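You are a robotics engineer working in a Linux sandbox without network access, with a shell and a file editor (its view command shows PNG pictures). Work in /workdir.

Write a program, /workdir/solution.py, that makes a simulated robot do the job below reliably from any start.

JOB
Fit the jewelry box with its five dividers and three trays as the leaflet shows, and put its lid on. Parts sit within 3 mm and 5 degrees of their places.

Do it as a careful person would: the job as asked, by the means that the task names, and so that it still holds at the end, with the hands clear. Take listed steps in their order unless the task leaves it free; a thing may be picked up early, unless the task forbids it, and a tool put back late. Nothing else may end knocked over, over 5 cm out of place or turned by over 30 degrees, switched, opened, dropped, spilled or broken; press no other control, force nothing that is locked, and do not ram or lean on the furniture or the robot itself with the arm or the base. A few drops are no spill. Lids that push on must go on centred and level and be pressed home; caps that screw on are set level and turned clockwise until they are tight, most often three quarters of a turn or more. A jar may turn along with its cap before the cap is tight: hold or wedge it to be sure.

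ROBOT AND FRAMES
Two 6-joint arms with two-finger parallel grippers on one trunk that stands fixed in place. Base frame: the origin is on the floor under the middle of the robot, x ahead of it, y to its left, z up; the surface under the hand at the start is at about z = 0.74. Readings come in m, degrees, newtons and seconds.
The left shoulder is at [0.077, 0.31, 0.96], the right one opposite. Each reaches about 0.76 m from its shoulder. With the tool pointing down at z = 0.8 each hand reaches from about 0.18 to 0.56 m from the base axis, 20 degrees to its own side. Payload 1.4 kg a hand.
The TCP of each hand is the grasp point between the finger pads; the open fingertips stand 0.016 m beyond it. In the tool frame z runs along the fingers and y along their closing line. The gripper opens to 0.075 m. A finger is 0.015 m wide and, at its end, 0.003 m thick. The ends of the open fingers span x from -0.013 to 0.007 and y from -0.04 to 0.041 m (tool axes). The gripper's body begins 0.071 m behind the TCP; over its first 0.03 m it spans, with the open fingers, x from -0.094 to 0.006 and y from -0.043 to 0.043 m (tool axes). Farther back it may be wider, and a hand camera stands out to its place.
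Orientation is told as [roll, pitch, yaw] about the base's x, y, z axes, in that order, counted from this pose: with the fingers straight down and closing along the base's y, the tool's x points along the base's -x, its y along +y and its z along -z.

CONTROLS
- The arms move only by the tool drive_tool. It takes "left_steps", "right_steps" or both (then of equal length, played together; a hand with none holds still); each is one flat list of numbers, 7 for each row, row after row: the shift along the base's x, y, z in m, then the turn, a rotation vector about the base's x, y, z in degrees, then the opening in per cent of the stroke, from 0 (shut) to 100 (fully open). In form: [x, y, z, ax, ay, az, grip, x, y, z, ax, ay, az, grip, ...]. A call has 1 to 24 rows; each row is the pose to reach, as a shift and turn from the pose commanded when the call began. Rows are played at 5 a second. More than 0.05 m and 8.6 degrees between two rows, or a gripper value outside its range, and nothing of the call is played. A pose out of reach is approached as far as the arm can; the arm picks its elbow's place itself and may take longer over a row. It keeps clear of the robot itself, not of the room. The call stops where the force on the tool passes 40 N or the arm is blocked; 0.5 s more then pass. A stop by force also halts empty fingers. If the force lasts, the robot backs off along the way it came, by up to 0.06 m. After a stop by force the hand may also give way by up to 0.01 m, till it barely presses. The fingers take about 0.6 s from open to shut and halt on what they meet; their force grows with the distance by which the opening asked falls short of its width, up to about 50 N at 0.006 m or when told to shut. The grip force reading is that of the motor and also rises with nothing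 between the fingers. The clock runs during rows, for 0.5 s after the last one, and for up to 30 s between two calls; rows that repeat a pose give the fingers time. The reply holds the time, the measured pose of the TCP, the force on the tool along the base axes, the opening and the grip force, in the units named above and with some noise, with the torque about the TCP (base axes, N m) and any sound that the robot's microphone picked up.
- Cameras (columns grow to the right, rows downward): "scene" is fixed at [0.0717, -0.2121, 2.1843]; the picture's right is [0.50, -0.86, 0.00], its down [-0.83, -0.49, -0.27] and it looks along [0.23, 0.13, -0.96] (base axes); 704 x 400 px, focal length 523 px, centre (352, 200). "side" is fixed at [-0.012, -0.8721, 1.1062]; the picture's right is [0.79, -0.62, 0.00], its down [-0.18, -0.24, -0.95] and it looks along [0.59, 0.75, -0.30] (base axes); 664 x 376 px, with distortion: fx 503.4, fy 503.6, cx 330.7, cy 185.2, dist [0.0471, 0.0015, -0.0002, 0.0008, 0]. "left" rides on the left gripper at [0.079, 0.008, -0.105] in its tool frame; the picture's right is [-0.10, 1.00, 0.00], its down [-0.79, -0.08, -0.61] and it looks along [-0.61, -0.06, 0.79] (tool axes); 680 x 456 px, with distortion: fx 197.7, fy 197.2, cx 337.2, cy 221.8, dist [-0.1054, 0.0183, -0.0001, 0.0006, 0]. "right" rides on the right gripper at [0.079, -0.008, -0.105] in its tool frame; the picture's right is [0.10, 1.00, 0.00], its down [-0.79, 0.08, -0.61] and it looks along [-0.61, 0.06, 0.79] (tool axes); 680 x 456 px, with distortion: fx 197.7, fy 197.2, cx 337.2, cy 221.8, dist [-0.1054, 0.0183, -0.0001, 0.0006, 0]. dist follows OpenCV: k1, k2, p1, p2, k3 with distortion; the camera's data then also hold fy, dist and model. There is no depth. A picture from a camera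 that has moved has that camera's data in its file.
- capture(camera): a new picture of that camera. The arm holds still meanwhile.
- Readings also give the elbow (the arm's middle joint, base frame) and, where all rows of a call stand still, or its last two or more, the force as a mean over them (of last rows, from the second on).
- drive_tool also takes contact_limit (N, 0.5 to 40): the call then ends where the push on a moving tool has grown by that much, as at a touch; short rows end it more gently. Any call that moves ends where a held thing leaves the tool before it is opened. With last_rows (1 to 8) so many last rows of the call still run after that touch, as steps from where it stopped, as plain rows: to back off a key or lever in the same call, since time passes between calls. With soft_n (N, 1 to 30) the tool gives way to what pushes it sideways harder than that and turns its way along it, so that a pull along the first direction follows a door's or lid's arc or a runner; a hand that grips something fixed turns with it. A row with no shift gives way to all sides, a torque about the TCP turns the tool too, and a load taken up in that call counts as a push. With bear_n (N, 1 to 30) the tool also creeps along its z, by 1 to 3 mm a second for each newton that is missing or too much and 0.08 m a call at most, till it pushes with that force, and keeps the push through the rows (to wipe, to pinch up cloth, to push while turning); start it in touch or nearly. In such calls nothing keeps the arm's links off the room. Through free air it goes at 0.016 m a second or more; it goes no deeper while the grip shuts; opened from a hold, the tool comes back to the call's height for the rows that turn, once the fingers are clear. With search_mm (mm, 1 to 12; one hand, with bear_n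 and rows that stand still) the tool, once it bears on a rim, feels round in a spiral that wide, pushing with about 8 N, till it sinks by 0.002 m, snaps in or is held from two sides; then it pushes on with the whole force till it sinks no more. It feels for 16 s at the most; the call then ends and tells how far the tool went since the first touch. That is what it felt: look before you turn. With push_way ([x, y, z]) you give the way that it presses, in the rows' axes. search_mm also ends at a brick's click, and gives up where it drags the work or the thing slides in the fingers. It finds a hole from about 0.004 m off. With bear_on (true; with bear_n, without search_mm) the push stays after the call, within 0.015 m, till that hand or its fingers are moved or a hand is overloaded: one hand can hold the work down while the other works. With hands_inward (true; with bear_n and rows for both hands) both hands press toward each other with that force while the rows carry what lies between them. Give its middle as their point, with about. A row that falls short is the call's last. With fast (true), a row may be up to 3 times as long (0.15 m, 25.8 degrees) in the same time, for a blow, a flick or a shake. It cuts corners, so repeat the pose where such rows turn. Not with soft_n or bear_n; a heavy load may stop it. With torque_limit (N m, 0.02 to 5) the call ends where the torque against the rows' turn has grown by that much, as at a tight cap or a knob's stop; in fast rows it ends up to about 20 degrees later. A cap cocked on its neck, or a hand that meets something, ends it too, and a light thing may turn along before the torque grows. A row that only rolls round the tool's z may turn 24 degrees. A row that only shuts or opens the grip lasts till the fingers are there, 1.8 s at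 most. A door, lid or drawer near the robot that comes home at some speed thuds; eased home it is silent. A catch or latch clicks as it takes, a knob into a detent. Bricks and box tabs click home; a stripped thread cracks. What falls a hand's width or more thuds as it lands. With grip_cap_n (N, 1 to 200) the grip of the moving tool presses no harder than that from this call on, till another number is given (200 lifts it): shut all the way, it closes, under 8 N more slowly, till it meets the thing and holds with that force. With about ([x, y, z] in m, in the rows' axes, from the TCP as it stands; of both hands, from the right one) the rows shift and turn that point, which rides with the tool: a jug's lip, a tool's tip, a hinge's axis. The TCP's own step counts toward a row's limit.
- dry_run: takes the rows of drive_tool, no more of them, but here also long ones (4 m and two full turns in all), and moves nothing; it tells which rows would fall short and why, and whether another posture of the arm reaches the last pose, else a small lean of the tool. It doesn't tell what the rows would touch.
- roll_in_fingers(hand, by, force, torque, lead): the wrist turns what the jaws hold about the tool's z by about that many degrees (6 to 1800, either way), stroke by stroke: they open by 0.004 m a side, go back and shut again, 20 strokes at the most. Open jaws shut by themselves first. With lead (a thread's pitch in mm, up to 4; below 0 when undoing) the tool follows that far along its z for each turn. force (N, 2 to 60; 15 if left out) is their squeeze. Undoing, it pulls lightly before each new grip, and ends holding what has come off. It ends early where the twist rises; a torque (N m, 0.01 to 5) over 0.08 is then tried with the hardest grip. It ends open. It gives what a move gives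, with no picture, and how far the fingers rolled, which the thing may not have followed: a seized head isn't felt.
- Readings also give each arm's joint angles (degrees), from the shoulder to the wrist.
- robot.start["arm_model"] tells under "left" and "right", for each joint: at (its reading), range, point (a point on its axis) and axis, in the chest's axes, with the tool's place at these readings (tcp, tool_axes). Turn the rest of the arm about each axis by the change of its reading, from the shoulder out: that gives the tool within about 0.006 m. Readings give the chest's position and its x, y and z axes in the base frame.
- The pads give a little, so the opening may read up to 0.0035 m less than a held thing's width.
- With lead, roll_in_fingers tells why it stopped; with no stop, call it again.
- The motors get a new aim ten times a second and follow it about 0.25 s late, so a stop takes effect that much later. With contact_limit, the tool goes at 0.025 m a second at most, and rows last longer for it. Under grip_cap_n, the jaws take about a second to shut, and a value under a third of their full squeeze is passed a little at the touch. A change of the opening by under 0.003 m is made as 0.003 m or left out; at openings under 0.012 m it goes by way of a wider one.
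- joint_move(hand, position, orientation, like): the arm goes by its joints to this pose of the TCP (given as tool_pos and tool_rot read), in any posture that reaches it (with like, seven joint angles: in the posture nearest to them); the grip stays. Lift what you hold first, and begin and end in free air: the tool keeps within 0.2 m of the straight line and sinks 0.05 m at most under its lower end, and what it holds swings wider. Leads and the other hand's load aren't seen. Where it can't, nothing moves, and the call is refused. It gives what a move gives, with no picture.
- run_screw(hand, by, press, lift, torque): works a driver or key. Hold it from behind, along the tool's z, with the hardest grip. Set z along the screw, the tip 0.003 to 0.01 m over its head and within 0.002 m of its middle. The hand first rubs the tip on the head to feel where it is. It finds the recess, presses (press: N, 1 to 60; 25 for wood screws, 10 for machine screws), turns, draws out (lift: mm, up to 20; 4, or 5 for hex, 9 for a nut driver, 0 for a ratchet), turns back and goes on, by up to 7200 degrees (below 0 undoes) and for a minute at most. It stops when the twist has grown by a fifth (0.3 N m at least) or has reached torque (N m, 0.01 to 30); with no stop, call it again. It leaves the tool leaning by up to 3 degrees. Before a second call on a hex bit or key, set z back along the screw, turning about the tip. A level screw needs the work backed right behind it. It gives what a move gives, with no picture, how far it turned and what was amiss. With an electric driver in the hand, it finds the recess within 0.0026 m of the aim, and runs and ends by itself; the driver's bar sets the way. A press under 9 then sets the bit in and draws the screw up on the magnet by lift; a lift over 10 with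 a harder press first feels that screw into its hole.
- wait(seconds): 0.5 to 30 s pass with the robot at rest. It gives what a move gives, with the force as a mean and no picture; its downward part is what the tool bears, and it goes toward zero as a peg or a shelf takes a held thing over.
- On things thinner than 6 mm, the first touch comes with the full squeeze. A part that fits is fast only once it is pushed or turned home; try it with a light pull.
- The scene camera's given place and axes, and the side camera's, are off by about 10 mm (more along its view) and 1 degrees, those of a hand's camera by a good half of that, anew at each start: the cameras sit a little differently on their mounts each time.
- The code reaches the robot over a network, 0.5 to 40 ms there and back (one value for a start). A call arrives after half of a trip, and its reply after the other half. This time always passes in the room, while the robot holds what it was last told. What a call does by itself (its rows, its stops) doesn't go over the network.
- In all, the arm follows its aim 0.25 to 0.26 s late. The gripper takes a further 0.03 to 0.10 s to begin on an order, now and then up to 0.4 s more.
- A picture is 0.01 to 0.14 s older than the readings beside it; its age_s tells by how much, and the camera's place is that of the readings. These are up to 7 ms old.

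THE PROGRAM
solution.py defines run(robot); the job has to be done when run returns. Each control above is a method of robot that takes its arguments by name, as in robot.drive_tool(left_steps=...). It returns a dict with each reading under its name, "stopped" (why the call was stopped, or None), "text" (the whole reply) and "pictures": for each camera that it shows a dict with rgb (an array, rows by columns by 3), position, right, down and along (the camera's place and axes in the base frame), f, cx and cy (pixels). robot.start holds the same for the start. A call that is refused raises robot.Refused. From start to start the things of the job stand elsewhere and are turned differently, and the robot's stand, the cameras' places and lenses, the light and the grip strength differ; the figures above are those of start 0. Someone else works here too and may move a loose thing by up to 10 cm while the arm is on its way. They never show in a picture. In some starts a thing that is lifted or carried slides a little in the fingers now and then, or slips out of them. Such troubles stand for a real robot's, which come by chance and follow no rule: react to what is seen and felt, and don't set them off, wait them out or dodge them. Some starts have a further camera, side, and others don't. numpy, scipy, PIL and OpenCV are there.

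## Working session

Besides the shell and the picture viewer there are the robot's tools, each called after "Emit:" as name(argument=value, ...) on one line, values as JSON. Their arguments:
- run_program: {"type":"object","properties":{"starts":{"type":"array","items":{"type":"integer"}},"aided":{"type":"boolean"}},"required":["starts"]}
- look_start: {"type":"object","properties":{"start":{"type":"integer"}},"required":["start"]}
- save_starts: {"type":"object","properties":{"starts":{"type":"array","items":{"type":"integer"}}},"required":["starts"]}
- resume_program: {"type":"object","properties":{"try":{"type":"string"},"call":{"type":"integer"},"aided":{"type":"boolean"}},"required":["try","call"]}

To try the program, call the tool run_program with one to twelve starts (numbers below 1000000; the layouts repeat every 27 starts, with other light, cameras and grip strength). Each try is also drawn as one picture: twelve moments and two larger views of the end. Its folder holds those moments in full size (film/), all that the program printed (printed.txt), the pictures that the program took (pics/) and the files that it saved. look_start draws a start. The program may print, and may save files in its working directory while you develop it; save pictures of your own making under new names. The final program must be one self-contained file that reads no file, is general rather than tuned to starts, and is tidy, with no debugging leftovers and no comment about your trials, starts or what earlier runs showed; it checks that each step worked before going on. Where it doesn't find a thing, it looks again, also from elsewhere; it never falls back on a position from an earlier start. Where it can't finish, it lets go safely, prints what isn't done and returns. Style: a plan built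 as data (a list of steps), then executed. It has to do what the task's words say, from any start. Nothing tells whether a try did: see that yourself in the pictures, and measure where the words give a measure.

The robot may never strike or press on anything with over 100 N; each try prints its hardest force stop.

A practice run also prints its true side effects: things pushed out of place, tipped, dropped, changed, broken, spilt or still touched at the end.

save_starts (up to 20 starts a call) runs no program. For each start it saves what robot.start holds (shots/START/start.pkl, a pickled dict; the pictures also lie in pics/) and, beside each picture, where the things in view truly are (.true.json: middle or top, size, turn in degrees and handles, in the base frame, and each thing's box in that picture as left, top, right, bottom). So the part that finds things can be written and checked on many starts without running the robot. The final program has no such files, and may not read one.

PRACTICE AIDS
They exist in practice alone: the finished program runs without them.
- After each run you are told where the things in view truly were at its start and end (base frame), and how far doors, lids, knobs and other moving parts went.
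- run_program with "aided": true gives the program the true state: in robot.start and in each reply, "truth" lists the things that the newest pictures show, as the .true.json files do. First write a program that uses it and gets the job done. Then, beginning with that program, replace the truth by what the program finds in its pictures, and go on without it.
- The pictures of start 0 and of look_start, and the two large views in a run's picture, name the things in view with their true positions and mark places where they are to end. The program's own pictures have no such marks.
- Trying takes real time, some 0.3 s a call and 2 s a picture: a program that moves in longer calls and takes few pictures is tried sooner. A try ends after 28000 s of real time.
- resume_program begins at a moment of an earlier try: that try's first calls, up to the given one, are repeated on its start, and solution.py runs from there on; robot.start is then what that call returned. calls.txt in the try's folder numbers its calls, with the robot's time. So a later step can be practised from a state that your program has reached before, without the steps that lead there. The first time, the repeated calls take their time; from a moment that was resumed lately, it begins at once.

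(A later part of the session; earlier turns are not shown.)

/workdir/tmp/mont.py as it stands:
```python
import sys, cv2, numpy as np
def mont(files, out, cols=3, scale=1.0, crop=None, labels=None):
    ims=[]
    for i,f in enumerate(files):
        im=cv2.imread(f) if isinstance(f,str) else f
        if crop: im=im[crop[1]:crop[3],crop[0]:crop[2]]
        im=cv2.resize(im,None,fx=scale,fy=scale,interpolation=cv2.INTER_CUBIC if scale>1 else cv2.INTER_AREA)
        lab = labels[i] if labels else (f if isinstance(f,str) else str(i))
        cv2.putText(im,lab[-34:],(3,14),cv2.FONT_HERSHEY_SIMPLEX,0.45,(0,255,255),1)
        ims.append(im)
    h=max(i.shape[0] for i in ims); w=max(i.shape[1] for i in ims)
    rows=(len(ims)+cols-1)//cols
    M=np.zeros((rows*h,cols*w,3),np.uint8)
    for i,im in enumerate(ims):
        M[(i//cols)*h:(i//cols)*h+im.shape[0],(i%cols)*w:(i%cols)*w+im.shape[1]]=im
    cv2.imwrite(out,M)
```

```bash
cd /workdir; cat src/h_work.py src/z_dev.py build.py
```

```text
# ---------------------------------------------------------------- the work

FINGERTIPS = shift(z=10 * MM)
SLIDE = spread(2, 0.2, 2, 0.2, 2, 0.2)     # how a thing may slide between the pads, about the fingertips
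NUDGES = ((0, 0), (0, 0), (0, 0.8), (0, -0.8), (1, 0), (-1, 0), (0, 0))     # where to try at a ledge (mm)


class Worker(Cell):

    def find_all(self):
        for arm in self.arms:
            self.calibrate(arm)
        self.survey()
        self.inspect_box()

    def inspect_box(self):
        """A close look at the box, which also tells how far the scene camera is off."""
        if not self.box.located:
            raise Trouble("the box was not found")
        x, y = self.box.T[:2, 3]
        for arm in self.arms:
            self.travel(arm, flat(min(x - 0.06, 0.42), y + 0.06 * SIDE[arm.hand], 0.92, 0) @ turn("y", -10) @ DOWN)
            self.regard(arm, self.box)

    # -- taking and letting go

    def regard(self, arm, thing):
        """Look at a thing that is to be taken; it has to be where it is believed to be."""
        near = [other for other in self.loose() if other is not thing and other.kind.name != "board"
                and np.linalg.norm(other.T[:2, 3] - thing.T[:2, 3]) < 0.16]
        if not self.look(arm, thing, *near)[thing]:
            self.belief.loosen(thing, spread(8, 8, 3, 3, 3, 6))
            if not self.match(arm.view, arm, thing):
                raise Trouble(f"the {thing.kind.name} is not where it was")

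    def approach(self, thing, grasp):
        arm, T = grasp.arm, grasp.taking(thing.T)
        arm.opening = grasp.opening(30)
        self.travel(arm, T @ shift(z=(CARRY_HEIGHT - arm.lowest(T)) / T[2, 2]))
        self.regard(arm, thing)

    def grip(self, thing, choose):
        """Close a hand on a thing, by the grasp that `choose` gives for its latest pose."""
        grasp = None
        for _ in range(4):
            last, grasp = grasp, choose()
            if grasp is None:
                raise Trouble(f"no grasp reaches the {thing.kind.name}")
            if last and last.arm is grasp.arm and last.tool[:3, 1] @ grasp.tool[:3, 1] > 0.9:
                break
            self.approach(thing, grasp)
        arm = grasp.arm
        arm.opening = grasp.opening(18)
        arm.glide(grasp.taking(thing.T) @ shift(z=-0.032), 0.012)
        self.regard(arm, thing)
        arm.lower(grasp.taking(thing.T), grasp.taking(thing.T)[:3, 2], 5 * MM, within=4 * MM)
        self.regard(arm, thing)
        miss = as_step(inv(grasp.taking(thing.T)) @ arm.tool.T)
        if np.linalg.norm(miss[:3]) > 5 * MM:
            raise Trouble(f"the fingers did not get round the {thing.kind.name}")
        arm.set_opening(0)
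        if not -3.6 * MM < arm.width - grasp.width < 4 * MM:
            raise Trouble(f"the fingers missed the {thing.kind.name}")
        return grasp

    def pick(self, thing, choose):
        grasp = self.grip(thing, choose)
        arm, boxed = grasp.arm, thing.parent is self.box
        off = as_step(inv(arm.tool.T @ FINGERTIPS) @ thing.T @ grasp.tool @ FINGERTIPS) * [1, 0, 1, 0, 1, 0]
        self.belief.put(thing, arm.tool.T @ FINGERTIPS @ as_pose(off) @ inv(grasp.tool @ FINGERTIPS), arm.tool, np.zeros(6))
        self.belief.loosen(thing, spread(1, 1, 1, 1.5, 1, 1.5), arm.tool.T @ FINGERTIPS)
        arm.held, arm.grasp, thing.place = thing, grasp, None
        way = UP - arm.tool.T[:3, 2] * (not boxed)
        arm.draw(0.018 * way / way[2], 0.005)
        self.rise(arm, way=way if boxed else -arm.tool.T[:3, 2])
        self.check_hold(arm)

    def check_hold(self, arm):
        thing = arm.held
        self.belief.loosen(thing, SLIDE, arm.tool.T @ FINGERTIPS)
        if not self.look(arm, thing)[thing]:
            self.belief.loosen(thing, 4 * SLIDE, arm.tool.T @ FINGERTIPS)
            if self.match(arm.view, arm, thing) is False:
                raise Trouble(f"the {thing.kind.name} does not show in the fingers")

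    def let_go(self, arm, parent):
        thing = arm.held
        arm.set_opening(arm.grasp.opening(9))
        self.belief.put(thing, thing.T, parent, spread(1.5, 1.5, 1.5, 2, 1.5, 1))
        arm.held = None
        arm.draw(0.025 * UP, 0.007)
        self.rise(arm)

    # -- the box

    def awkwardness(self, B):
        """How hard it is to reach all places in the box when it stands at B."""
        left, right = self.arms
        total = 0
        for arm, name, x, y in ((left, "long", 0, 20.5), (left, "short", 45, 0), (right, "red", -60, 0), (right, "lid", 0, 0)):
            kind = KINDS[name]
            goal = B @ flat(x * MM, y * MM, (BOX_RIM - kind.ledges[0]) * MM, 90 * (name == "short"))
            total += min(((pitch - kind.pitch) / 15) ** 2 + self.putting(
                arm, grip_pose(*kind.grips[0][:4], pitch), goal, hover_height(kind))[0] for pitch in (5, 15, 25, 35))
        return total

    def crowding(self, start, end):
        """How much the box would crowd other things on its way and at its end: the cost and the worst of them."""
        way, costs = between(start, end), []
        for thing in self.loose():
            if thing is not self.box and np.linalg.norm(thing.T[:2, 3] - end[:2, 3]) < 0.42:
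                points = footprint(thing.shape, thing.T)
                gaps = [gap(self.box.shape, moved(start, way * t), points) for t in np.linspace(0, 1, 6)]
                wanted = 8 * MM if thing.kind.name == "board" else 20 * MM
                short = max(0, min(gaps[0], 8 * MM) - min(gaps)) + max(0, wanted - gaps[-1]) / 2
                costs.append(((short / (5 * MM)) ** 2, thing))
        return sum(cost for cost, _ in costs), max(costs, key=lambda pair: pair[0], default=(0, None))[1]

    def box_site(self):
        """Where the box is best worked on, and what has to make room for it first."""
        now = self.box.T
        sites = [now] + [flat(x, y, now[2, 3], yaw) for x in np.arange(0.32, 0.47, 0.02)
                         for y in np.arange(-0.03, 0.13, 0.025) for yaw in (-102, -90, -78)]
        options = []
        for B in sites:
            cost = self.awkwardness(B) + (B is not now) * (1 + 8 * np.linalg.norm(B[:2, 3] - now[:2, 3]))
            if cost < min((option[0] for option in options), default=np.inf):
                crowding, worst = self.crowding(now, B)
                options.append((cost + crowding, B, None))
                if worst and worst.kind.name in ("red", "green", "blue", "lid"):
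                    worst.located = False
                    options.append((cost + 6 + self.crowding(now, B)[0], B, worst))
                    worst.located = True
        return min(options, key=lambda option: option[0])[1:]

    def bring_box(self):
        """Slide the box to where both arms can work in it."""
        box = self.box
        for _ in range(4):
            if not box.located:
                raise Trouble("the box was not found")
            site, obstacle = self.box_site()
            if obstacle:
                self.set_aside(obstacle, keep_clear=[moved(box.T, between(box.T, site) * t) for t in (0.5, 1)])
            elif np.allclose(site, box.T):
                return
            else:
                self.slide_box(site)

    def slide_box(self, site):
        box = self.box

        def choose():
            found = [(grasp.cost + self.strain(grasp.arm, [grasp.taking(site), shift(z=0.04) @ grasp.taking(site)]), grasp)
                     for grasp in self.grasps(box, box.T, self.arms) if abs(grasp.roll) < 5]
            found = sorted((pair for pair in found if pair[0] < np.inf), key=lambda pair: pair[0])
            return next((grasp for _, grasp in found if self.can_take(box, box.T, grasp)), None)
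        grasp = self.grip(box, choose)
        arm, start, hold = grasp.arm, box.T, inv(box.T) @ grasp.arm.tool.T
        arm.held, arm.grasp = None, grasp
        try:
            arm.play([arm.as_read(B @ hold) for B in line(start, site, 0.008)])
        finally:
            end = arm.tool.T @ inv(hold)
            box.local = moved(start, between(start, end) * [1, 1, 0, 0, 0, 1])
            self.belief.loosen(box, spread(6, 6, 0.3, 0.1, 0.1, 5))
        arm.glide(arm.tool.T)
        arm.set_opening(grasp.opening(20))
        self.rise(arm)
        self.regard(arm, box)

    # -- moving a thing out of the way or into reach

    def resting_places(self, thing, keep_clear):
        """Free level poses for a thing on the table or on a board, nearest first."""
        found = []
        obstacles = [(other.shape, other.T) for other in self.loose() if other is not thing and other.kind.name != "board"]
        obstacles += [(self.box.shape, B) for B in keep_clear]
        for x, y, yaw in itertools.product(np.arange(0.26, 0.56, 0.04), np.arange(-0.48, 0.49, 0.04), range(0, 180, 45)):
            T = flat(x, y, TABLE, yaw)
            points = footprint(thing.shape, T, 0.025)
            if points[:, 0].min() < 0.2 or abs(points[:, 1]).max() > 0.54:
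                continue
            if any(gap(shape, S, points) < 0.035 for shape, S in obstacles):
                continue
            for board in self.loose("board"):
                if gap(BOARD, board.T, points) < 0.012:
                    racked = board.T[1, 3] > self.box.T[1, 3]
                    within = (abs(apply(inv(board.T), points)[:, :2]) < BOARD.bounds[1, :2] - 0.01).all()
                    T = shift(z=BOARD.bounds[1, 2]) @ T if within and not racked else None
                    break
            if T is not None:
                found.append(T)
        return sorted(found, key=lambda T: np.linalg.norm(T[:2, 3] - thing.T[:2, 3]))

    def rest_for(self, thing, arm, tool, keep_clear, goal):
        """Where a thing that is held by a tool pose can be put down so that it can be taken well afterwards."""
        for T in self.resting_places(thing, keep_clear):
            cost, half = self.putting(arm, tool, T, 0.08)
            if cost < 1 and self.room(T @ half @ tool, 0.04, thing) > 0:
                after = self.transfer(thing, T, goal) if goal is not None else next(iter(self.grasps(thing, T, self.arms)), None)
                if after and after.cost < 4:
                    return T @ half
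        raise Trouble(f"there is no room to put the {thing.kind.name} down")

    def set_aside(self, thing, keep_clear=(), goal=None):
        if thing.parent not in (arm.tool for arm in self.arms):
            self.pick(thing, lambda: next((grasp for grasp in self.grasps(thing, thing.T, self.arms)
                                           if self.can_take(thing, thing.T, grasp)), None))
        arm = next(arm for arm in self.arms if arm.held is thing)
        T = self.rest_for(thing, arm, inv(thing.local), keep_clear, goal)
        self.travel(arm, shift(z=CARRY_HEIGHT - T[2, 3]) @ T @ inv(thing.local))
        self.check_hold(arm)
        arm.glide(shift(z=0.02) @ T @ inv(thing.local))
        arm.lower(shift(z=-0.012) @ T @ inv(thing.local), step=3 * MM, patience=1)
        self.let_go(arm, None)
        self.belief.put(thing, flat(*thing.T[:2, 3], T[2, 3], yaw_of(thing.T)), None, spread(5, 5, 2, 2, 2, 4))
        self.regard(arm, thing)

    # -- putting a part into the box

    def post(self, watcher, arm, poses, T):
        """Set the free hand where its camera best shows a part at T while the other hand passes through poses."""
        view, thing = watcher.view, arm.held
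        points = np.r_[apply(T, thing.shape.points[::len(thing.shape.points) // 20]),
                       apply(self.box.T, footprint(self.box.shape, shift(z=BOX_RIM * MM), 0.06)[:-1])]
        busy = np.concatenate([arm.balls(P) for P in poses])
        holder, side, best = gripper_shape(arm.width), SIDE[watcher.hand], (0, None)
        for bearing, distance, skew, pitch in itertools.product(range(60, 161, 20), (0.18, 0.21, 0.24, 0.28),
                                                                (-45, -25, 0, 25, 45), (0, 25)):
            eye = flat(*self.box.T[:2, 3], TABLE + 0.2, side * bearing) @ shift(x=distance)
            P = eye @ turn("z", 180 + skew) @ turn("y", -pitch) @ DOWN @ pose(-watcher.camera.local[:3, 3])
            P = shift(z=max(0, CARRY_HEIGHT - watcher.lowest(P))) @ P
            C = P @ watcher.camera.local
            rays, local = points - C[:3, 3], apply(inv(C), points)
            ranges = np.linalg.norm(rays, axis=1)
            shown = view.shows(view.pixels(local)) & (local[:, 2] > 0.45 * ranges)
            if (shown / ranges).sum() > best[0] and watcher.margin(P) > 4:
                value = (shown * (holder.cast(poses[1], C[:3, 3], rays)[0] > 1) / ranges).sum()
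                if (value > best[0] and ball_gap(watcher.balls(P), busy) > ARMS_APART + 0.01
                        and self.clearance(watcher, watcher.sweep(P)) > ARMS_APART):
                    best = value, P
        if best[1] is not None:
            watcher.opening = 0.012
            self.travel(watcher, best[1])

    def watch(self, arm, thing, both_hands=True):
        """Look at a part and the box; each has to show to one of the hands."""
        views = [self.look(arm, thing, self.box) if thing.parent is arm.tool else self.look(arm, self.box, thing)]
        if both_hands or not all(views[0].values()):
            views.append(self.look(self.other(arm), self.box, thing))
        for one in (self.box, thing):
            if not any(seen[one] for seen in views):
                raise Trouble(f"the {one.kind.name} does not show where it should")

    def seat(self, arm, place):
        """Lower the held part into its place, past each ledge on the way."""
        thing = arm.held
        place = place @ self.putting(arm, inv(thing.local), self.box.T @ place, hover_height(thing.kind))[1]

        def tool(height, x=0, y=0, yaw=0):
            return self.box.T @ place @ flat(x * MM, y * MM, height * MM, yaw) @ inv(thing.local)

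        def heights():
            foot = thing.shape.corners[::2]
            return apply(inv(self.box.T @ place) @ thing.T, foot)[:, 2] / MM

        def passed(ledge, look):
            if look:
                self.belief.loosen(thing, SLIDE / 3, arm.tool.T @ FINGERTIPS)
                self.belief.loosen(self.box, spread(0.7, 0.7, 0, 0, 0, 0.3))
                self.watch(arm, thing)
            return heights().mean() < ledge - 2 and heights().max() < ledge - 0.8

        rim, hover = thing.kind.ledges[0], hover_height(thing.kind) / MM
        self.travel(arm, tool(hover))
        self.check_hold(arm)
        self.post(self.other(arm), arm, [tool(hover), tool(rim), tool(0)], tool(rim) @ thing.local)
        self.watch(arm, thing)
        for ledge in thing.kind.ledges:
            for attempt, nudge in enumerate(NUDGES):
                if attempt:
                    arm.draw(min(hover - ledge, 22) * MM * UP, 0.008)
                if attempt or ledge == rim:
                    arm.glide(tool(ledge + 14, *nudge), 0.003)
                    arm.lower(tool(ledge + 5, *nudge))
                    self.watch(arm, thing)
                else:
                    arm.lower(tool(ledge + 3), step=5 * MM)
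                free = arm.lower(tool(ledge - 4, *nudge), within=0.8 * MM, patience=4)
                if passed(ledge, ledge == rim or not free):
                    break
                arm.lower(tool(ledge - 4, *nudge), patience=3)
                arm.wiggle(3 * MM)
                if passed(ledge, arm.lower(tool(ledge - 4, *nudge))):
                    break
            else:
                raise Trouble(f"the {thing.kind.name} does not go in")
        arm.lower(tool(3), step=5 * MM)
        arm.lower(tool(-3), patience=0)
        self.let_go(arm, self.box)
        self.watch(arm, thing)

    def is_home(self, thing, place):
        middle = pose(thing.shape.bounds.mean(0))
        misses = [between(place @ half @ middle, thing.local @ middle) for half in (np.eye(4), turn("z", 180))]
        return thing.parent is self.box and any(
            np.linalg.norm(miss[:3]) < 2.4 * MM and np.linalg.norm(miss[3:]) < 4.5 * DEG for miss in misses)

    def put_in(self, name, x, y, yaw):
        """Put a part of a kind at its place in the box (mm and degrees in the box's frame)."""
        place = flat(x * MM, y * MM, (BOX_RIM - KINDS[name].ledges[0]) * MM, yaw)
        parts = [thing for thing in self.of_kind(name) if thing.located and thing.place is None]
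        if not parts:
            raise Trouble(f"no {name} was found")
        thing = min(parts, key=lambda part: (part.parent is None, np.linalg.norm(part.T[:2, 3])))
        if not any(arm.held is thing for arm in self.arms):
            if self.transfer(thing, thing.T, self.box.T @ place) is None:
                self.set_aside(thing, goal=self.box.T @ place)
            self.pick(thing, lambda: self.transfer(thing, thing.T, self.box.T @ place))
        self.seat(next(arm for arm in self.arms if arm.held is thing), place)
        if not self.is_home(thing, place):
            raise Trouble(f"the {name} does not sit in its place")
        thing.place = place

    # -- after trouble

    def recover(self):
        for arm in self.arms:
            if arm.held and arm.width < max(arm.grasp.width - 3.6 * MM, 0.6 * MM):
                self.belief.put(arm.held, arm.held.T, None, spread(50, 50, 50, 30, 30, 30))
                arm.held.located, arm.held = False, None
            if arm.held is None and arm.opening == 0:
                arm.set_opening(arm.width + 0.012)
            self.rise(arm)
        self.survey()

    def finish(self):
        for arm in self.arms:
            self.park(arm)


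# ---------------------------------------------------------------- the plan

PLAN = [
    ("find the things", Worker.find_all, ()),
    ("slide the box within reach of both arms", Worker.bring_box, ()),
    ("fit the far long divider", Worker.put_in, ("long", 0, 20.5, 0)),
    ("fit the near long divider", Worker.put_in, ("long", 0, -20.5, 0)),
    ("fit the right short divider", Worker.put_in, ("short", 45, 0, 90)),
    ("fit the middle short divider", Worker.put_in, ("short", 0, 0, 90)),
    ("fit the left short divider", Worker.put_in, ("short", -45, 0, 90)),
    ("put the red tray on the left", Worker.put_in, ("red", -59.8, 0, 0)),
    ("put the green tray in the middle", Worker.put_in, ("green", 0, 0, 0)),
    ("put the blue tray on the right", Worker.put_in, ("blue", 59.8, 0, 0)),
    ("put the lid on", Worker.put_in, ("lid", 0, 0, 0)),
]
ATTEMPTS = 3


def run(robot):
    worker, left = Worker(robot), list(PLAN)
    failures = 0
    while left and failures < ATTEMPTS:
        title, action, arguments = left[0]
        try:
            if failures:
                worker.recover()
            action(worker, *arguments)
            left, failures = left[1:], 0
        except (Trouble, robot.Refused) as trouble:
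            print(f"{title}: {trouble}")
            failures += 1
    worker.finish()
    print("not done: " + "; ".join(step[0] for step in left) if left else "done")

# ======== dev hooks
import pickle, time, sys, os, traceback
np.set_printoptions(precision=1, suppress=True, linewidth=200)
U6 = spread(1, 1, 1, 1, 1, 1)
class Tap:
    def __init__(s, r):
        s.r, s.start, s.Refused, s.n, s.truth, s.log, s.t = r, r.start, r.Refused, 0, {}, [], 0
    def __getattr__(s, name):
        if name.startswith('__'): raise AttributeError(name)
        def call(**k):
            s.n += 1; r = getattr(s.r, name)(**k); s.t = r.get('time_s', s.t); s.last = r
            tr = r.get('truth') or []
            s.truth = tr['things'] if isinstance(tr, dict) else tr
            s.log.append((name, k, {a: b for a, b in r.items() if a != 'pictures'}))
            if r.get('stopped') or 'sound' in r.get('text', '').lower() or 'hear' in r.get('text', '').lower(): say('!!', r['stopped'], [l for l in r['text'].splitlines() if ':' not in l[:26] or 'sound' in l.lower()])
            return r
        return call
TAP = None; T0 = time.time()
OUT = []
def say(*a):
    OUT.append(' '.join(['#%d' % TAP.n] + [str(x) for x in a]))
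    if TAP.__class__.__name__ != 'Tap': __builtins__['print'](OUT[-1]) if isinstance(__builtins__, dict) else __builtins__.print(OUT[-1])
    else: open('say.txt', 'a').write(OUT[-1] + '\n')
_print = print
def print(*a, **k):
    if TAP.__class__.__name__ == 'Tap': say('PRINT', *a); _print('#%d' % TAP.n, *a, **k)
    else: _print(*a, **k)
def wrap(cls, name, before=None, after=None):
    f = getattr(cls, name)
    def g(s, *a, **k):
        if before: before(s, *a, **k)
        r = f(s, *a, **k)
        if after: after(s, r, *a, **k)
        return r
    setattr(cls, name, g)
    for i, st in enumerate(PLAN):
        if st[1] is f: PLAN[i] = (st[0], g, st[2])
FITS = []
_fe = fit_edges
def fit_edges(view, edges, expected, doubt):
    f = _fe(view, edges, expected, doubt); FITS.append((edges, f, expected)); return f
class Dump(pickle.Pickler):
    def persistent_id(s, o):
        if isinstance(o, type) and o.__name__ in ('Worker', 'Arm', 'Frame', 'Belief', 'Thing', 'Grasp', 'View', 'Tap'): return 'class', o.__name__
        if isinstance(o, Kind): return 'kind', o.name
        if isinstance(o, Shape): return 'shape', next(k for k in KINDS if KINDS[k].shape is o)
        if isinstance(o, Tap): return 'tap', ''
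class Load(pickle.Unpickler):
    def persistent_load(s, p): return {'class': lambda n: globals()[n], 'kind': KINDS.get, 'shape': lambda n: KINDS[n].shape, 'tap': lambda n: TAP}[p[0]](p[1])
def snapshot(s, tag):
    views = [a.view for a in s.arms]
    for a in s.arms: a.view = None
    os.makedirs('snap', exist_ok=True)
    with open('snap/%s_%04d.pkl' % (tag, TAP.n), 'wb') as f: Dump(f).dump(s)
    for a, v in zip(s.arms, views): a.view = v
_pic = Cell.picture
def picture(s, camera):
    p = _pic(s, camera); snapshot(s, 'snap'); return p
Cell.picture = picture
_match = Cell.match
def match(s, view, arm, thing):
    k = len(FITS); r = _match(s, view, arm, thing)
    NOTE.append(thing.kind.name + (':-' if len(FITS) == k else ':%s%.2f/%d/s%.0f' % ('' if r else 'X', FITS[-1][1].agreement, len(FITS[-1][0].points), FITS[k][1].surprise)))
    if not INLOOK: say('  rematch', NOTE.pop())
    return r
Cell.match = match
NOTE = []; INLOOK = False; GOAL = [None]
def rel(s, thing):
    return min((between(GOAL[0] @ h, inv(s.box.T) @ thing.T) / U6 for h in (np.eye(4), turn('z', 180))), key=lambda d: abs(d[5]))
_look = Cell.look
def look(s, arm, *things):
    global INLOOK
    NOTE.clear(); FITS.clear(); INLOOK = True; r = _look(s, arm, *things); INLOOK = False
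    part = [t for t in things if t is not s.box][:1]
    say('look', arm.hand[0].upper(), ' '.join(NOTE), *(['rel', rel(s, part[0])] if GOAL[0] is not None and s.box in things and part else []))
    return r
Cell.look = look
def b_seat(s, arm, place): GOAL[0] = place; snapshot(s, 'seat')
wrap(Worker, 'seat', b_seat, lambda s, r, *a: GOAL.__setitem__(0, None))
def b_put(s, *a): GOAL[0] = None; say('==== put_in', a, 't=%.0f real=%.0f' % (TAP.t, time.time() - T0)); snapshot(s, 'step')
def true_rel(s, *_):
    if not TAP.truth: return
    b = [x for x in TAP.truth if x['name'] == 'jewelry box']
    if b:
        B = flat(*b[0]['centre'][:2], TABLE, b[0]['yaw'])
        say('truth', [(x['name'][:5], *(apply(inv(B), np.array(x['centre'])) / MM).round(1).tolist(), x['tilt']) for x in TAP.truth if x is not b[0] and np.hypot(*np.subtract(x['centre'], b[0]['centre'])[:2]) < .08])
wrap(Worker, 'put_in', b_put, true_rel)
wrap(Worker, 'approach', lambda s, t, g: say('approach', t.kind.name, g.arm.hand, 'pitch %.0f roll %d w %.1f cost %.1f' % (np.arccos(-g.tool[2, 2]) / DEG, g.roll, g.width / MM, g.cost), t.T[:3, 3] / MM, '%.0f' % yaw_of(t.T)))
wrap(Worker, 'grip', None, lambda s, g, t, c: say('gripped w %.1f' % (g.arm.width / MM), 'miss', as_step(inv(g.taking(t.T)) @ g.arm.tool.T) / U6, 'err', between(g.arm.read, g.arm.tool.T) / U6))
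wrap(Worker, 'check_hold', None, lambda s, r, a: say('hold', as_step(inv(FINGERTIPS) @ a.held.local @ a.grasp.tool @ FINGERTIPS) / U6, 'w %.1f' % (a.width / MM)))
wrap(Worker, 'slide_box', lambda s, B: say('slide', s.box.T[:2, 3] / MM, '%.0f' % yaw_of(s.box.T), '->', B[:2, 3] / MM, '%.0f' % yaw_of(B)), lambda s, r, B: say('box at', s.box.T[:3, 3] / MM, '%.0f' % yaw_of(s.box.T)))
wrap(Cell, 'survey', None, lambda s, r: say('survey', ' '.join('%s(%.0f,%.0f,%.0f)' % (t.kind.name, *t.T[:2, 3] / MM, yaw_of(t.T)) if t.located else t.kind.name + '?' for t in s.things if t.parent is None)))
TRACE = []
def a_play(a, r, aims, **k):
    if GOAL[0] is not None and a.held: d = rel(WORKER[0], a.held); TRACE.append('%.1f,%.1f,%.1f|%.1f p%.1f' % (d[0], d[1], d[2], d[5], (a.trail - a.lag())[2] / MM))
wrap(Arm, 'play', None, a_play)
def a_lower(a, r, *x, **k):
    if GOAL[0] is not None and a.held and (VERBOSE or not r): say('   lower', r, len(TRACE), ' ; '.join(TRACE[-(8 if VERBOSE else 2):]), 'F', np.array(TAP.last.get(a.hand + '_force', 0)))
    TRACE.clear()
wrap(Arm, 'lower', None, a_lower)
wrap(Arm, 'wiggle', lambda *a: say('   wiggle'))
WORKER = [None]; VERBOSE = True
wrap(Worker, '__init__', None, lambda s, r, *a: WORKER.__setitem__(0, s))
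_run = run
def run(robot):
    global TAP
    TAP = Tap(robot)
    try: _run(TAP)
    except Exception: print(traceback.format_exc())
    finally: pickle.dump(TAP.log, open('log.pkl', 'wb')); print('end t=%.0f real=%.0f' % (TAP.t, time.time() - T0))
import sys,glob
def text(): return ''.join(open(f).read() for f in sorted(glob.glob('/workdir/src/[a-y]_*.py'))).rstrip()+'\n'
if __name__=='__main__':
    t=text(); open('/workdir/tmp/main.py','w').write(t)
    if len(sys.argv)>1:
        if sys.argv[1]=='dev': t+='\n'+open('/workdir/src/z_dev.py').read()
        for f in sys.argv[2:]: t+='\n'+open(f).read()
        open('/workdir/solution.py','w').write(t)
    print(len(t.splitlines()),'lines')
```

```bash
cd /workdir; cat src/c_vision.py src/d_spot.py; cat tmp/dev.py
```

```text
# ---------------------------------------------------------------- what is known

class Frame:
    """A pose, given in that of a parent frame or in the base frame."""

    def __init__(self, local=np.eye(4), parent=None):
        self.local, self.parent = local, parent

    @property
    def T(self):
        return self.parent.T @ self.local if self.parent else self.local

    def chain(self):
        return [self] + (self.parent.chain() if self.parent else [])


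class Belief:
    """The joint uncertainty of frames, each about its own axes."""

    def __init__(self):
        self.slots, self.P = {}, np.zeros((0, 0))

    def reset(self, frame, sigma):
        if frame not in self.slots:
            self.slots[frame] = slice(len(self.P), len(self.P) + 6)
            self.P = np.pad(self.P, (0, 6))
        self.P[self.slots[frame]] = self.P[:, self.slots[frame]] = 0
        self.loosen(frame, sigma)

    def put(self, frame, T, parent, sigma):
        frame.local, frame.parent = inv(parent.T) @ T if parent else T, parent
        self.reset(frame, sigma)

    def loosen(self, frame, sigma, about=None):
        """Add doubt about the frame's own axes, or about those of another pose."""
        root = np.diag(sigma) if about is None else carry_over(inv(frame.T) @ about) * sigma
        self.P[self.slots[frame], self.slots[frame]] += root @ root.T

    def lever(self, frame, seen_from):
        """How the errors of all frames move one frame as seen from another."""
        A = np.zeros((6, len(self.P)))
        for sign, chain in ((1, frame.chain()), (-1, seen_from.chain())):
            for link in filter(self.slots.get, chain):
                A[:, self.slots[link]] += sign * carry_over(inv(frame.T) @ link.T)
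        return A

    def doubt(self, frame, seen_from):
        A = self.lever(frame, seen_from)
        return A @ self.P @ A.T + np.diag(spread(0.2, 0.2, 0.2, 0.15, 0.15, 0.15) ** 2)

    def learn(self, frame, seen_from, seen, information):
        """Take in the best estimate of one frame's pose in another, and the information behind it."""
        A, S = self.lever(frame, seen_from), self.doubt(frame, seen_from)
        own, before = A @ self.P @ A.T + 1e-12 * np.eye(6), inv(seen_from.T) @ frame.T
        goal = before @ as_pose(own @ np.linalg.solve(S, as_step(inv(before) @ seen)))
        for _ in range(3):
            rest = as_step(inv(frame.T) @ seen_from.T @ goal)
            change = self.P @ A.T @ np.linalg.solve(own, rest)
            for link, slot in self.slots.items():
                link.local = link.local @ as_pose(change[slot])
        self.P -= self.P @ A.T @ np.linalg.solve(information @ S + np.eye(6), information) @ A @ self.P
        self.P = (self.P + self.P.T) / 2


# ---------------------------------------------------------------- pictures

FEATURES = np.array([[1 / 3, 1 / 3, 1 / 3], [1, 0, -1], [-0.5, 1, -0.5]], np.float32)
FEATURE_WEIGHTS = np.array([1, 1.3, 1.3], np.float32)
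DARK = 0.004


def sample(image, pixels, mode=cv2.INTER_LINEAR):
    pixels = np.ascontiguousarray(pixels, np.float32)
    return cv2.remap(image, pixels, None, mode, borderMode=cv2.BORDER_REPLICATE)


class View:
    """A picture with its lens, the frame of its camera and the pixels that no gripper covers."""

    def __init__(self, picture, camera):
        self.camera, self.height, self.width = camera, *picture["rgb"].shape[:2]
        self.focal = np.array([picture["f"], picture.get("fy", picture["f"])])
        self.centre = np.array([picture["cx"], picture["cy"]]) - 0.5
        self.dist = picture.get("dist", np.zeros(5))
        self.light = cv2.GaussianBlur((picture["rgb"].astype(np.float32) / 255) ** 2.2, (0, 0), 0.6)
        self.features = np.log(self.light + DARK) @ FEATURES.T
        self.free = np.zeros((self.height, self.width), np.uint8)
        self.free[4:-4, 4:-4] = 1
        smooth = cv2.GaussianBlur(self.features * FEATURE_WEIGHTS, (0, 0), 1.0)
        slopes = np.dstack([cv2.Sobel(smooth, cv2.CV_32F, *d) / 8 for d in ((1, 0), (0, 1))])
        self.slopes = slopes / (np.linalg.norm(slopes, axis=2, keepdims=True) + 0.08)

    def pixels(self, points):
        """Where points of the camera's frame show."""
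        depth = np.maximum(points[..., 2], 1e-3)
        x, y = points[..., 0] / depth, points[..., 1] / depth
        k1, k2, p1, p2, k3 = self.dist
        r = np.minimum(x * x + y * y, 9)
        gain = 1 + r * (k1 + r * (k2 + r * k3))
        bent = [x * gain + 2 * p1 * x * y + p2 * (r + 2 * x * x), y * gain + p1 * (r + 2 * y * y) + 2 * p2 * x * y]
        return np.stack(bent, -1) * self.focal + self.centre

    def shows(self, pixels):
        column, row = np.moveaxis(np.clip(np.rint(pixels), 0, [self.width - 1, self.height - 1]).astype(int), -1, 0)
        return self.free[row, column] > 0

    def cover(self, shape, M):
        """Mark the pixels behind a shape whose pose in the camera's frame is M."""
        mask = np.zeros_like(self.free)
        for lo, hi in zip(shape.lo, shape.hi):
            points = apply(M, np.array(list(itertools.product(*np.linspace(lo, hi, 4).T))))
            pixels = self.pixels(points[points[:, 2] > 0.01])
            if len(pixels) > 2:
                cv2.fillConvexPoly(mask, cv2.convexHull(np.rint(pixels).astype(np.int32)), 1)
        self.free[cv2.dilate(mask, np.ones((5, 5))) > 0] = 0

    def motion(self, M, points):
        """The pixels of a body's points, and how they move with the six freedoms of its pose M."""
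        pixels = self.pixels(apply(M, points))
        slide = np.stack([self.pixels(apply(M, points + 1e-5 * axis)) - pixels for axis in np.eye(3)], -1) / 1e-5
        return pixels, np.concatenate([slide, np.cross(points[:, None], slide)], -1)


@dataclass
class Edges:
    """Edge samples of a body, with the step of colour that is expected along each one's way across."""
    points: np.ndarray
    along: np.ndarray
    across: np.ndarray
    contrast: np.ndarray

    def pick(self, which):
        return Edges(self.points[which], self.along[which], self.across[which], self.contrast[which])

    def project(self, view, M):
        pixels, motion = view.motion(M, self.points)
        along, across = (np.einsum("nij,nj->ni", motion[..., :3], way) for way in (self.along, self.across))
        normals = unit(along[:, ::-1] * [-1, 1])
        return pixels, normals * np.sign((normals * across).sum(1))[:, None], motion


def visible_edges(view, shape, T, bodies):
    """The edges of a shape that stand clear in a view of the bodies, a list of (shape, pose)."""
    eye, points = view.camera.T[:3, 3], apply(T, shape.points)
    sight = unit(points - eye)
    keep = view.shows(view.pixels(apply(inv(view.camera.T), points))) & (sight @ view.camera.T[:3, 2] > 0.35)
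    keep &= abs((sight * (shape.along @ T[:3, :3].T)).sum(1)) < 0.96
    keep = np.flatnonzero(keep)
    sight, distance = sight[keep], np.linalg.norm(points[keep] - eye, axis=1)
    across = unit(np.cross(sight, shape.along[keep] @ T[:3, :3].T))
    rays = (sight + np.multiply.outer([-2.2, -0.02, 0.02, 2.2], across) / view.focal[0]).reshape(-1, 3)
    reach = np.where(rays[:, 2] < -1e-3, (TABLE - 1e-3 - eye[2]) / np.minimum(rays[:, 2], -1e-3), np.inf)
    paint, upright = np.zeros((2, len(rays)), int)
    for body, pose_of_body in bodies:
        hit = body.cast(pose_of_body, eye, rays)
        nearer = hit[0] < reach
        reach[nearer], paint[nearer], upright[nearer] = (part[nearer] for part in hit)
    reach, paint, colour = reach.reshape(4, -1), paint.reshape(4, -1), COLOURS[paint, upright].reshape(4, -1, 3)
    contrast = (colour[2] - colour[1]) * FEATURE_WEIGHTS
    clear = (abs(reach[1:3].min(0) - distance) < 1.5 * MM) & (paint != PAINT["robot"]).all(0)
    clear &= np.linalg.norm(contrast, axis=1) > 0.5
    clear &= np.linalg.norm(colour[[0, 3]] - colour[[1, 2]], axis=2).max(0) < 0.5
    return Edges(shape.points[keep], shape.along[keep], across @ T[:3, :3], unit(contrast)).pick(clear)


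def guesses(view, edges, M, doubt, count=4):
    """A few unlike poses around M at which the picture's slopes agree with the edges."""
    random = np.random.default_rng(0)
    edges = edges.pick(random.permutation(len(edges.points))[:130])
    pixels, normals, motion = edges.project(view, M)
    pattern = (normals[:, :, None] * edges.contrast[:, None]).reshape(-1, 6).astype(np.float32)
    root = np.linalg.cholesky(doubt)
    motion = motion.reshape(-1, 6) @ root
    sizes, ways = np.linalg.svd(motion / len(pixels) ** 0.5, full_matrices=False)[1:]
    slopes = (view.slopes * view.free[..., None]).reshape(-1, 6)
    trials = random.normal(0, 1.3, (int(np.clip(60 * np.prod(np.maximum(sizes / 1.3, 1)), 200, 12000)), 6))
    for blur in (2.5, 1.5, 0.8, 0):
        spots = np.rint(pixels + (trials @ ways @ motion.T).reshape(len(trials), -1, 2)).astype(int)
        index = spots[..., 1].clip(0, view.height - 1) * view.width + spots[..., 0].clip(0, view.width - 1)
        scores = np.einsum("tnc,nc->t", slopes[index], pattern) / len(pixels) - 0.004 * (trials ** 2).sum(1)
        best, trials = [], trials[np.argsort(-scores)]
        while len(trials) and len(best) < (24 if blur else count):
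            best.append(trials[0])
            trials = trials[np.linalg.norm((trials - trials[0]) * sizes, axis=1) > 2.5]
        noise = random.normal(0, 1, (60, len(best), 6)) * np.minimum(0.6 * blur / (sizes + 1e-9), 0.7)
        trials = np.concatenate([best, (best + noise).reshape(-1, 6)])
    return [M @ as_pose(root @ ways.T @ trial) for trial in best]


def edge_offsets(view, edges, pixels, normals, reach):
    """For each sample the distance along its normal to the likeliest edge, and a weight for it."""
    steps = np.arange(-reach - 1, reach + 1.1, 0.5)
    line = pixels[:, None] + steps[:, None] * normals[:, None]
    aside = (normals[:, ::-1] * [-0.8, 0.8])[:, None]
    light = sum(sample(view.light, line + k * aside, cv2.INTER_CUBIC) for k in (-1, 0, 1)).clip(0) / 3 + DARK
    mix = ((edges.contrast * FEATURE_WEIGHTS) @ FEATURES)[:, None]
    strength = ((np.log(light[:, 2:]) - np.log(light[:, :-2])) * mix).sum(2)[:, 1:-1]
    slope = ((light[:, 2:] - light[:, :-2]) / light.mean(1, keepdims=True) * mix).sum(2)
    before, here, after, steps = slope[:, :-2], slope[:, 1:-1], slope[:, 2:], steps[2:-2]
    peaks = (here >= before) & (here > after) & (strength > 0.06)
    score = peaks * np.sqrt(abs(strength)) * np.exp(-0.5 * (steps / (0.6 * reach)) ** 2)
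    at = np.arange(len(pixels)), score.argmax(1)
    bend = np.minimum(before[at] - 2 * here[at] + after[at], -1e-9)
    offsets = steps[at[1]] + np.clip(0.25 * (before[at] - after[at]) / bend, -0.5, 0.5)
    return offsets, peaks[at] * np.minimum(strength[at] / 0.25, 1) * view.shows(pixels)


def adjust(M, expected, doubt, rows, misses, weights):
    """One step of least squares on a pose; gives the pose and the information in the measurements."""
    information, prior = rows.T @ (rows * weights[:, None]), np.linalg.inv(doubt)
    pull = rows.T @ (weights * misses) - prior @ as_step(inv(expected) @ M)
    return M @ as_pose(np.linalg.solve(information + prior, pull)), information


@dataclass
class Fit:
    M: np.ndarray
    information: np.ndarray
    agreement: float
    surprise: float


def refine(view, edges, M, expected, doubt):
    for reach in (3.5, 3, 2.5, 2, 2, 1.5, 1.5):
        pixels, normals, motion = edges.project(view, M)
        offsets, weights = edge_offsets(view, edges, pixels, normals, reach)
        rows = np.einsum("ni,nij->nj", normals, motion)
        weights = weights / (1 + (offsets / (0.33 * reach)) ** 2) / max(1, len(offsets) / 100)
        M, information = adjust(M, expected, doubt, rows, offsets, weights)
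    away = as_step(inv(expected) @ M)
    agreement = ((weights > 0) & (abs(offsets) < 0.8)).sum() / max(view.shows(pixels).sum(), 0.7 * len(pixels))
    return Fit(M, information, agreement, away @ np.linalg.solve(doubt, away))


def fit_edges(view, edges, expected, doubt):
    fits = [refine(view, edges, M, expected, doubt) for M in guesses(view, edges, expected, doubt)]
    return max(fits, key=lambda fit: fit.agreement - 0.004 * fit.surprise)


def finger_edges(width):
    points, along, across = [], [], []
    for (corners, outward), side in itertools.product(FINGER_OUTLINE, (-1, 1)):
        corners = (np.array(corners) * MM + [0, width / 2, 0]) * [1, side, 1]
        for a, b in zip(corners, corners[1:]):
            count = max(1, int(np.linalg.norm(b - a) / (2.5 * MM)))
            points += [a + (b - a) * (k + 0.5) / count for k in range(count)]
            along += [unit(b - a)] * count
            across += [np.multiply(outward, [1, side, 1])] * count
    return Edges(*map(np.array, (points, along, across, [(1.0, 0, 0)] * len(points))))


def camera_pose(picture):
    axes = np.array([picture["right"], picture["down"], picture["along"]], float).T
    return pose(picture["position"], Rotation.from_matrix(axes).as_matrix())


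def camera_mount(picture, tool, width):
    """The pose of a hand's camera in its tool frame, corrected by where the open fingers show."""
    told = inv(tool) @ camera_pose(picture)
    root = carry_over(told) * spread(5, 5, 5, 0.2, 0.2, 0.2)
    fit = fit_edges(View(picture, None), finger_edges(width), inv(told), root @ root.T)
    return inv(fit.M), fit.agreement


# ---------------------------------------------------------------- finding things from afar

CELL = 2.5 * MM
WORKSPACE = np.array([[0.17, -0.74], [0.86, 0.74]])

# How surfaces look from above against the table: least and greatest lightness, warmth and greenness.
LOOKS = {
    "dark wood": ((-4, 0.4, -0.6), (-0.4, 1.9, 0.05)),
    "pale wood": ((0.38, -0.15, -0.35), (2.2, 0.9, 0.2)),
    "red wood": ((-1.5, 0.6, -1.2), (0.8, 2.6, 0.5)),
    "red": ((-3, 1.0, -2.5), (-0.4, 3.5, -0.65)),
    "green": ((-3, -1.0, 0.4), (-0.3, 0.6, 2.5)),
    "blue": ((-3, -3.5, -1.6), (-0.3, -1.05, -0.2)),
    "board": ((-1.5, -1.1, -0.2), (0.6, -0.26, 0.22)),
    "table": ((-1.5, -0.22, -0.2), (0.6, 0.2, 0.2)),
    "wood": ((-4, 0.35, -2.5), (1.5, 3.5, 0.5)),
}


def patch(length, width, x=0, y=0):
    return x, y, length, width


# Pattern of each kind of thing: (look, weight, patch, hole in the patch), and the height at which it is drawn.
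PATTERNS = {
    "box": (0.035, [("dark wood", 0.5, patch(204, 144), patch(180, 120)), ("wood", 0.5, patch(180, 120), None),
                    ("dark wood", -0.9, patch(250, 190), patch(208, 148))]),
    "lid": (0.020, [("pale wood", 0.7, patch(196, 136), patch(80, 40)), ("dark wood", 0.3, patch(50, 12), None),
                    ("pale wood", -0.7, patch(230, 170), patch(208, 148)), ("pale wood", -0.3, patch(50, 12), None)]),
    "board": (0.009, [("board", 1, patch(280, 320), patch(230, 270)), ("table", -1, patch(280, 320), patch(230, 270)),
                      ("board", -1, patch(320, 360), patch(282, 322))]),
    **{colour: (0.014, [(colour, 0.4, patch(44, 44, 0, 28), None), (colour, 0.4, patch(44, 44, 0, -28), None),
                        ("red wood", 0.2, patch(60, 118), patch(50, 108)),
                        (colour, -0.8, patch(84, 142), patch(62, 120))])
       for colour in ("red", "green", "blue")},
    **{kind: (0.034, [("pale wood", 1, patch(length, 6), None),
                      ("pale wood", -0.7, patch(length, 44), patch(length, 24)),
                      ("pale wood", -0.6, patch(length + 56, 8), patch(length + 8, 8))])
       for kind, length in (("long", 182), ("short", 122))},
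}
ENOUGH = {"board": 0.2, "lid": 0.48, "long": 0.5, "short": 0.62}


def plan_view(view, height, region=WORKSPACE):
    """The picture's features laid onto a level plane, and where the picture shows that plane."""
    x, y = np.meshgrid(*(np.arange(a, b, CELL) for a, b in region.T), indexing="ij")
    points = apply(inv(view.camera.T), np.dstack([x, y, np.full_like(x, TABLE + height)]))
    pixels = view.pixels(points)
    return sample(view.features, pixels), view.shows(pixels) & (unit(points)[..., 2] > 0.35)


def table_colour(view):
    features, shown = plan_view(view, 0, np.array([[0.2, -0.55], [0.7, 0.55]]))
    return np.median(features[shown], axis=0)


def likeness(features, look):
    low, high = np.array(LOOKS[look], np.float32)
    return (np.minimum(features - low, high - features) / np.float32([0.5, 0.4, 0.25]) + 0.5).clip(0, 1).prod(-1)


def stencil(area, hole, yaw, half):
    x, y = np.mgrid[-half:half + 1, -half:half + 1] * CELL / MM
    cos, sin = np.cos(yaw * DEG), np.sin(yaw * DEG)
    u, v = x * cos + y * sin, y * cos - x * sin

    def inside(cx, cy, length, width):
        return (np.minimum(length / 2 - abs(u - cx), width / 2 - abs(v - cy)) * MM / CELL + 0.5).clip(0, 1)
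    mask = inside(*area) * (1 - inside(*hole) if hole else 1)
    return (mask / mask.sum()).astype(np.float32)


def spot(view, white, pattern, region=WORKSPACE, count=1):
    """The best matches of a pattern in a view: (score, level pose at the pattern's height)."""
    height, parts = pattern
    features, shown = plan_view(view, height, region)
    maps = {look: likeness(features - white, look) * shown.astype(np.float32) for look, *_ in parts}
    half = int(max(np.hypot(area[2], area[3]) for _, _, area, _ in parts) / 2 * MM / CELL) + 1
    yaws = np.arange(0, 180, 4.0)
    scores = np.array([sum(cv2.filter2D(maps[look], -1, sum(weight * stencil(area, hole, yaw, half)
                                                            for name, weight, area, hole in parts if name == look),
                                        borderType=cv2.BORDER_CONSTANT) for look in maps) for yaw in yaws])
    found, best = [], scores.max(0)
    for _ in range(count):
        i, j = np.unravel_index(best.argmax(), best.shape)
        k = scores[:, i, j].argmax()
        a, b, c = scores[[k - 1, k, (k + 1) % len(yaws)], i, j]
        yaw = yaws[k] + 2 * (a - c) / min(a - 2 * b + c, -1e-9)
        found.append((b, flat(*(region[0] + np.array([i, j]) * CELL), TABLE + height, yaw)))
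        taken = stencil(patch(2 * parts[0][2][2], 2 * max(parts[0][2][3], 24)), None, yaw, 2 * half)
        mark = np.zeros_like(best)
        mark[i, j] = 1
        best[cv2.filter2D(mark, -1, taken / taken.max(), borderType=cv2.BORDER_CONSTANT) > 0.5] = -1
    return found


import sys,pickle,glob,json,os
src=open('/workdir/tmp/main.py').read()+'\n'+open('/workdir/src/z_dev.py').read()
exec(compile(src,'devsol','exec'),globals())
sys.path.insert(0,'/workdir/tmp')
from mont import mont
class _T: n=0; t=0; truth=[]
TAP=_T()
def snap(run,n,tag='snap'):
    s=Load(open(glob.glob(f'/workdir/runs/{run}*/snap/{tag}_{n:04d}.pkl')[0],'rb')).load(); WORKER[0]=s; return s
def pic(run,n):
    f=glob.glob(f'/workdir/runs/{run}*/pics/{n:03d}_*.png')[0]; d=json.load(open(f[:-3]+'json')); d['rgb']=cv2.imread(f)[...,::-1].copy(); d['name']=f.split('_')[-1][:-4]; return d
def log(run): return pickle.load(open(glob.glob(f'/workdir/runs/{run}*/log.pkl')[0],'rb'))
def overlay(p,view,fits,scale=2):
    im=cv2.resize(p['rgb'][...,::-1],None,fx=scale,fy=scale,interpolation=cv2.INTER_CUBIC)
    for e,f,ex in fits:
        px,n,_=e.project(view,f.M); o,w=edge_offsets(view,e,px,n,1.5)
        for q,a,b in zip(px,o,w): cv2.circle(im,tuple(np.round(((q+.5)*scale-.5)*8).astype(int).tolist()),7,(0,255,0) if b>0 and abs(a)<.8 else (0,0,255),-1,cv2.LINE_AA,3)
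    return im
```

```bash
cd /workdir; cut -c1-260 runs/014_start0/say.txt | head -70; cat tmp/fake.py | head -60
```

```text
#3 survey box(438,-12,-101) board(478,305,84) board(478,-315,95) long(548,293,85) long(503,305,84) short(360,315,85) short(408,313,85) short(455,308,85) red(398,-485,8) green(498,-200,76) blue(353,-292,131) lid(605,-370,14)
#5 look L box:0.84/470/s8
#8 look R box:0.97/482/s6
#8 slide [484.1 -12.5] -104 -> [420.  20.] -90
#8 approach box left pitch 10 roll 0 w 10.3 cost 0.0 [484.1 -12.5 740.1] -104
#12 look L box:0.78/399/s2
#14 look L box:0.85/318/s14
#23 look L box:0.79/278/s1
#24 gripped w 10.7 miss [0.3 0.2 1.7 0.  0.2 0.3] err [-0.4 10.  -5.4  2.   1.6  0.4]
#29 look L box:0.91/340/s1
#29 box at [429.3  15.9 740.2] -91
#29 ==== put_in ('long', 0, 20.5, 0) t=59 real=62
#29 approach long left pitch 0 roll 0 w 5.6 cost 0.0 [549.9 305.4 749. ] 84
#32 look L long:0.94/131/s9 long:0.97/119/s14 short:0.95/167/s7 short:0.89/216/s1 short:0.94/143/s1
#34 look L long:0.94/132/s7 long:1.00/160/s1 short:0.93/167/s1 short:0.94/160/s0 short:0.98/167/s0
#42 look L long:0.87/191/s1 long:1.00/150/s0 short:0.95/171/s0 short:0.91/175/s0 short:1.00/105/s1
#43 gripped w 5.2 miss [-0.3 -0.8  1.   0.3 -0.1  0.3] err [-1.4  3.1 -2.9 -0.8  1.2  2. ]
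#46 look L long:0.99/99/s0
#46 hold [ 0.  -0.2 -0.6 -0.7  0.6 -0.3] w 5.2
#49 look L long:0.93/117/s0
#49 hold [ 0.1 -0.2 -0.1 -0.7  1.2 -0.3] w 5.2
#51 look L long:0.97/119/s0 box:0.87/317/s6 rel [-4.5 -1.8 75.7 -0.7  3.6 -0.2]
#52 look R box:0.96/395/s2 long:0.96/152/s1 rel [-4.1 -1.7 76.4 -0.6  2.6 -0.1]
#60    lower False 9 -2.9,-3.2,64.5|-0.2 p-6.6 ; -0.7,-0.6,65.6|-0.1 p2.5 ; 0.4,0.3,65.2|0.0 p3.6 ; -0.3,-0.1,64.2|-0.0 p2.9 ; -0.6,-0.7,61.5|0.0 p0.5 ; -0.4,-0.6,60.2|-0.1 p0.5 ; -0.1,-0.4,60.1|-0.1 p1.8 ; 0.5,0.3,59.6|-0.1 p2.7 F [-0.2  0.6 -0.4]
#61 look L long:0.97/117/s0 box:0.88/320/s4 rel [ 2.  -0.9 59.6  0.2 -0.1 -0.1]
#62 look R box:0.96/387/s1 long:0.96/158/s1 rel [ 2.2 -0.7 59.5  0.1 -0.1 -0. ]
#69    lower False 7 1.3,0.2,59.3|0.1 p2.8 ; 3.4,3.2,60.9|0.1 p4.7 ; 1.8,1.6,60.2|0.2 p4.3 ; -0.6,-1.2,57.1|0.2 p1.5 ; -0.5,-1.2,56.7|0.2 p1.7 ; -0.1,-1.2,56.7|0.1 p2.3 ; -0.5,-1.0,56.4|0.1 p2.6 F [-1.  -0.2  0.2]
#70 look L long:0.97/117/s0 box:0.87/315/s1 rel [-0.  -1.4 56.2 -0.4  0.3  0. ]
#71 look R box:0.95/388/s2 long:0.94/135/s0 rel [-0.1 -1.4 56.2 -0.4  0.2  0. ]
#76    lower True 5 -0.1,-1.1,56.2|0.0 p2.9 ; -0.2,-0.5,54.2|-0.2 p1.2 ; -0.6,0.4,53.5|-0.1 p2.0 ; -0.6,0.1,51.7|-0.1 p1.7 ; 0.7,-0.7,49.3|-0.3 p0.8 F [ 1.8 -1.5 -0.5]
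#76    wiggle
#79    lower False 3 4.2,2.3,51.7|-0.2 p3.1 ; 4.2,2.2,53.3|-0.1 p5.1 ; 1.8,0.4,51.9|-0.1 p4.0 F [0.  0.2 2.3]
#81    lower False 2 1.6,-0.1,52.4|-0.1 p4.8 ; 1.0,-0.3,51.9|-0.0 p4.6 F [-2.7  2.1  0.2]
#81    lower False 0  F [-2.7  2.1  0.2]
#84 look L box:0.84/314/s1 long:0.58/206/s5 rel [ 0.8 -0.  51.1 -4.1 -0.6 -0.6]
#85 look R box:0.95/415/s4 long:X0.14/114/s0 rel [ 0.8 -0.1 51.1 -4.1 -0.6 -0.6]
#85 PRINT fit the far long divider: the long does not sit in its place
#89 survey box(427,25,-90) board(530,317,83) board(513,-310,93) long(603,311,83) short(410,331,83) short(457,326,83) short(505,318,83) red(426,-478,6) green(535,-195,75) blue(387,-283,130) lid(640,-368,12)
#89 ==== put_in ('long', 0, 20.5, 0) t=137 real=164
#89 approach long left pitch 5 roll -3 w 5.6 cost 0.4 [447.5  24.2 799.1] -90
#92 look L long:0.71/216/s2 box:0.89/298/s12
#94 look L long:0.56/212/s3 box:0.89/328/s4
#103 look L long:0.71/195/s3 box:0.85/294/s7
#104 PRINT fit the far long divider: the fingers missed the long
#109 survey box(427,21,-91) board(530,316,83) board(513,-312,93) long(603,310,83) short(409,328,83) short(457,323,83) short(506,319,83) red(427,-480,6) green(535,-197,75) blue(388,-285,130) lid(640,-370,12)
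#109 ==== put_in ('long', 0, 20.5, 0) t=169 real=192
#109 approach long left pitch 5 roll -3 w 5.6 cost 0.4 [447.7  21.  794.5] -92
#112 look L long:0.64/215/s1 box:0.86/314/s23
#114 look L long:0.68/131/s13 box:0.81/320/s6
#118 look L long:0.66/131/s8 box:0.79/322/s10
#118 PRINT fit the far long divider: the fingers did not get round the long
#120 PRINT not done: fit the far long divider; fit the near long divider; fit the right short divider; fit the middle short divider; fit the left short divider; put the red tray on the left; put the green tray in the middle; put the blue tray on the right; put
#120 PRINT end t=196 real=207
import sys,pickle,time; sys.path.insert(0,'tmp')
from main import *
from reach import things
np.set_printoptions(precision=3,suppress=True,linewidth=170)
NAMES={'box':'jewelry box','lid':'jewelry box lid','red':'red-lined tray','green':'green-lined tray','blue':'blue-lined tray','long':'long divider','short':'short divider','board':'board'}
class R: pass
def cell(i,cls=Cell):
    r=R(); r.start=pickle.load(open(f'shots/{i}/start.pkl','rb')); c=cls(r); T=things(i)
    for k in COUNTS:
        for t,x in zip(c.of_kind(k),sorted([x for x in T if x['name'].endswith(NAMES[k])],key=lambda x:x['centre'][0])):
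            yaw=x.get('yaw',0)
            if k=='board' and x['size'][0]>x['size'][1]: yaw+=90
            t.local=flat(*x['centre'][:2],TABLE+t.kind.stand*MM+(0.004 if k in('red','green','blue','lid') else 0),yaw); t.located=True
    return c
```

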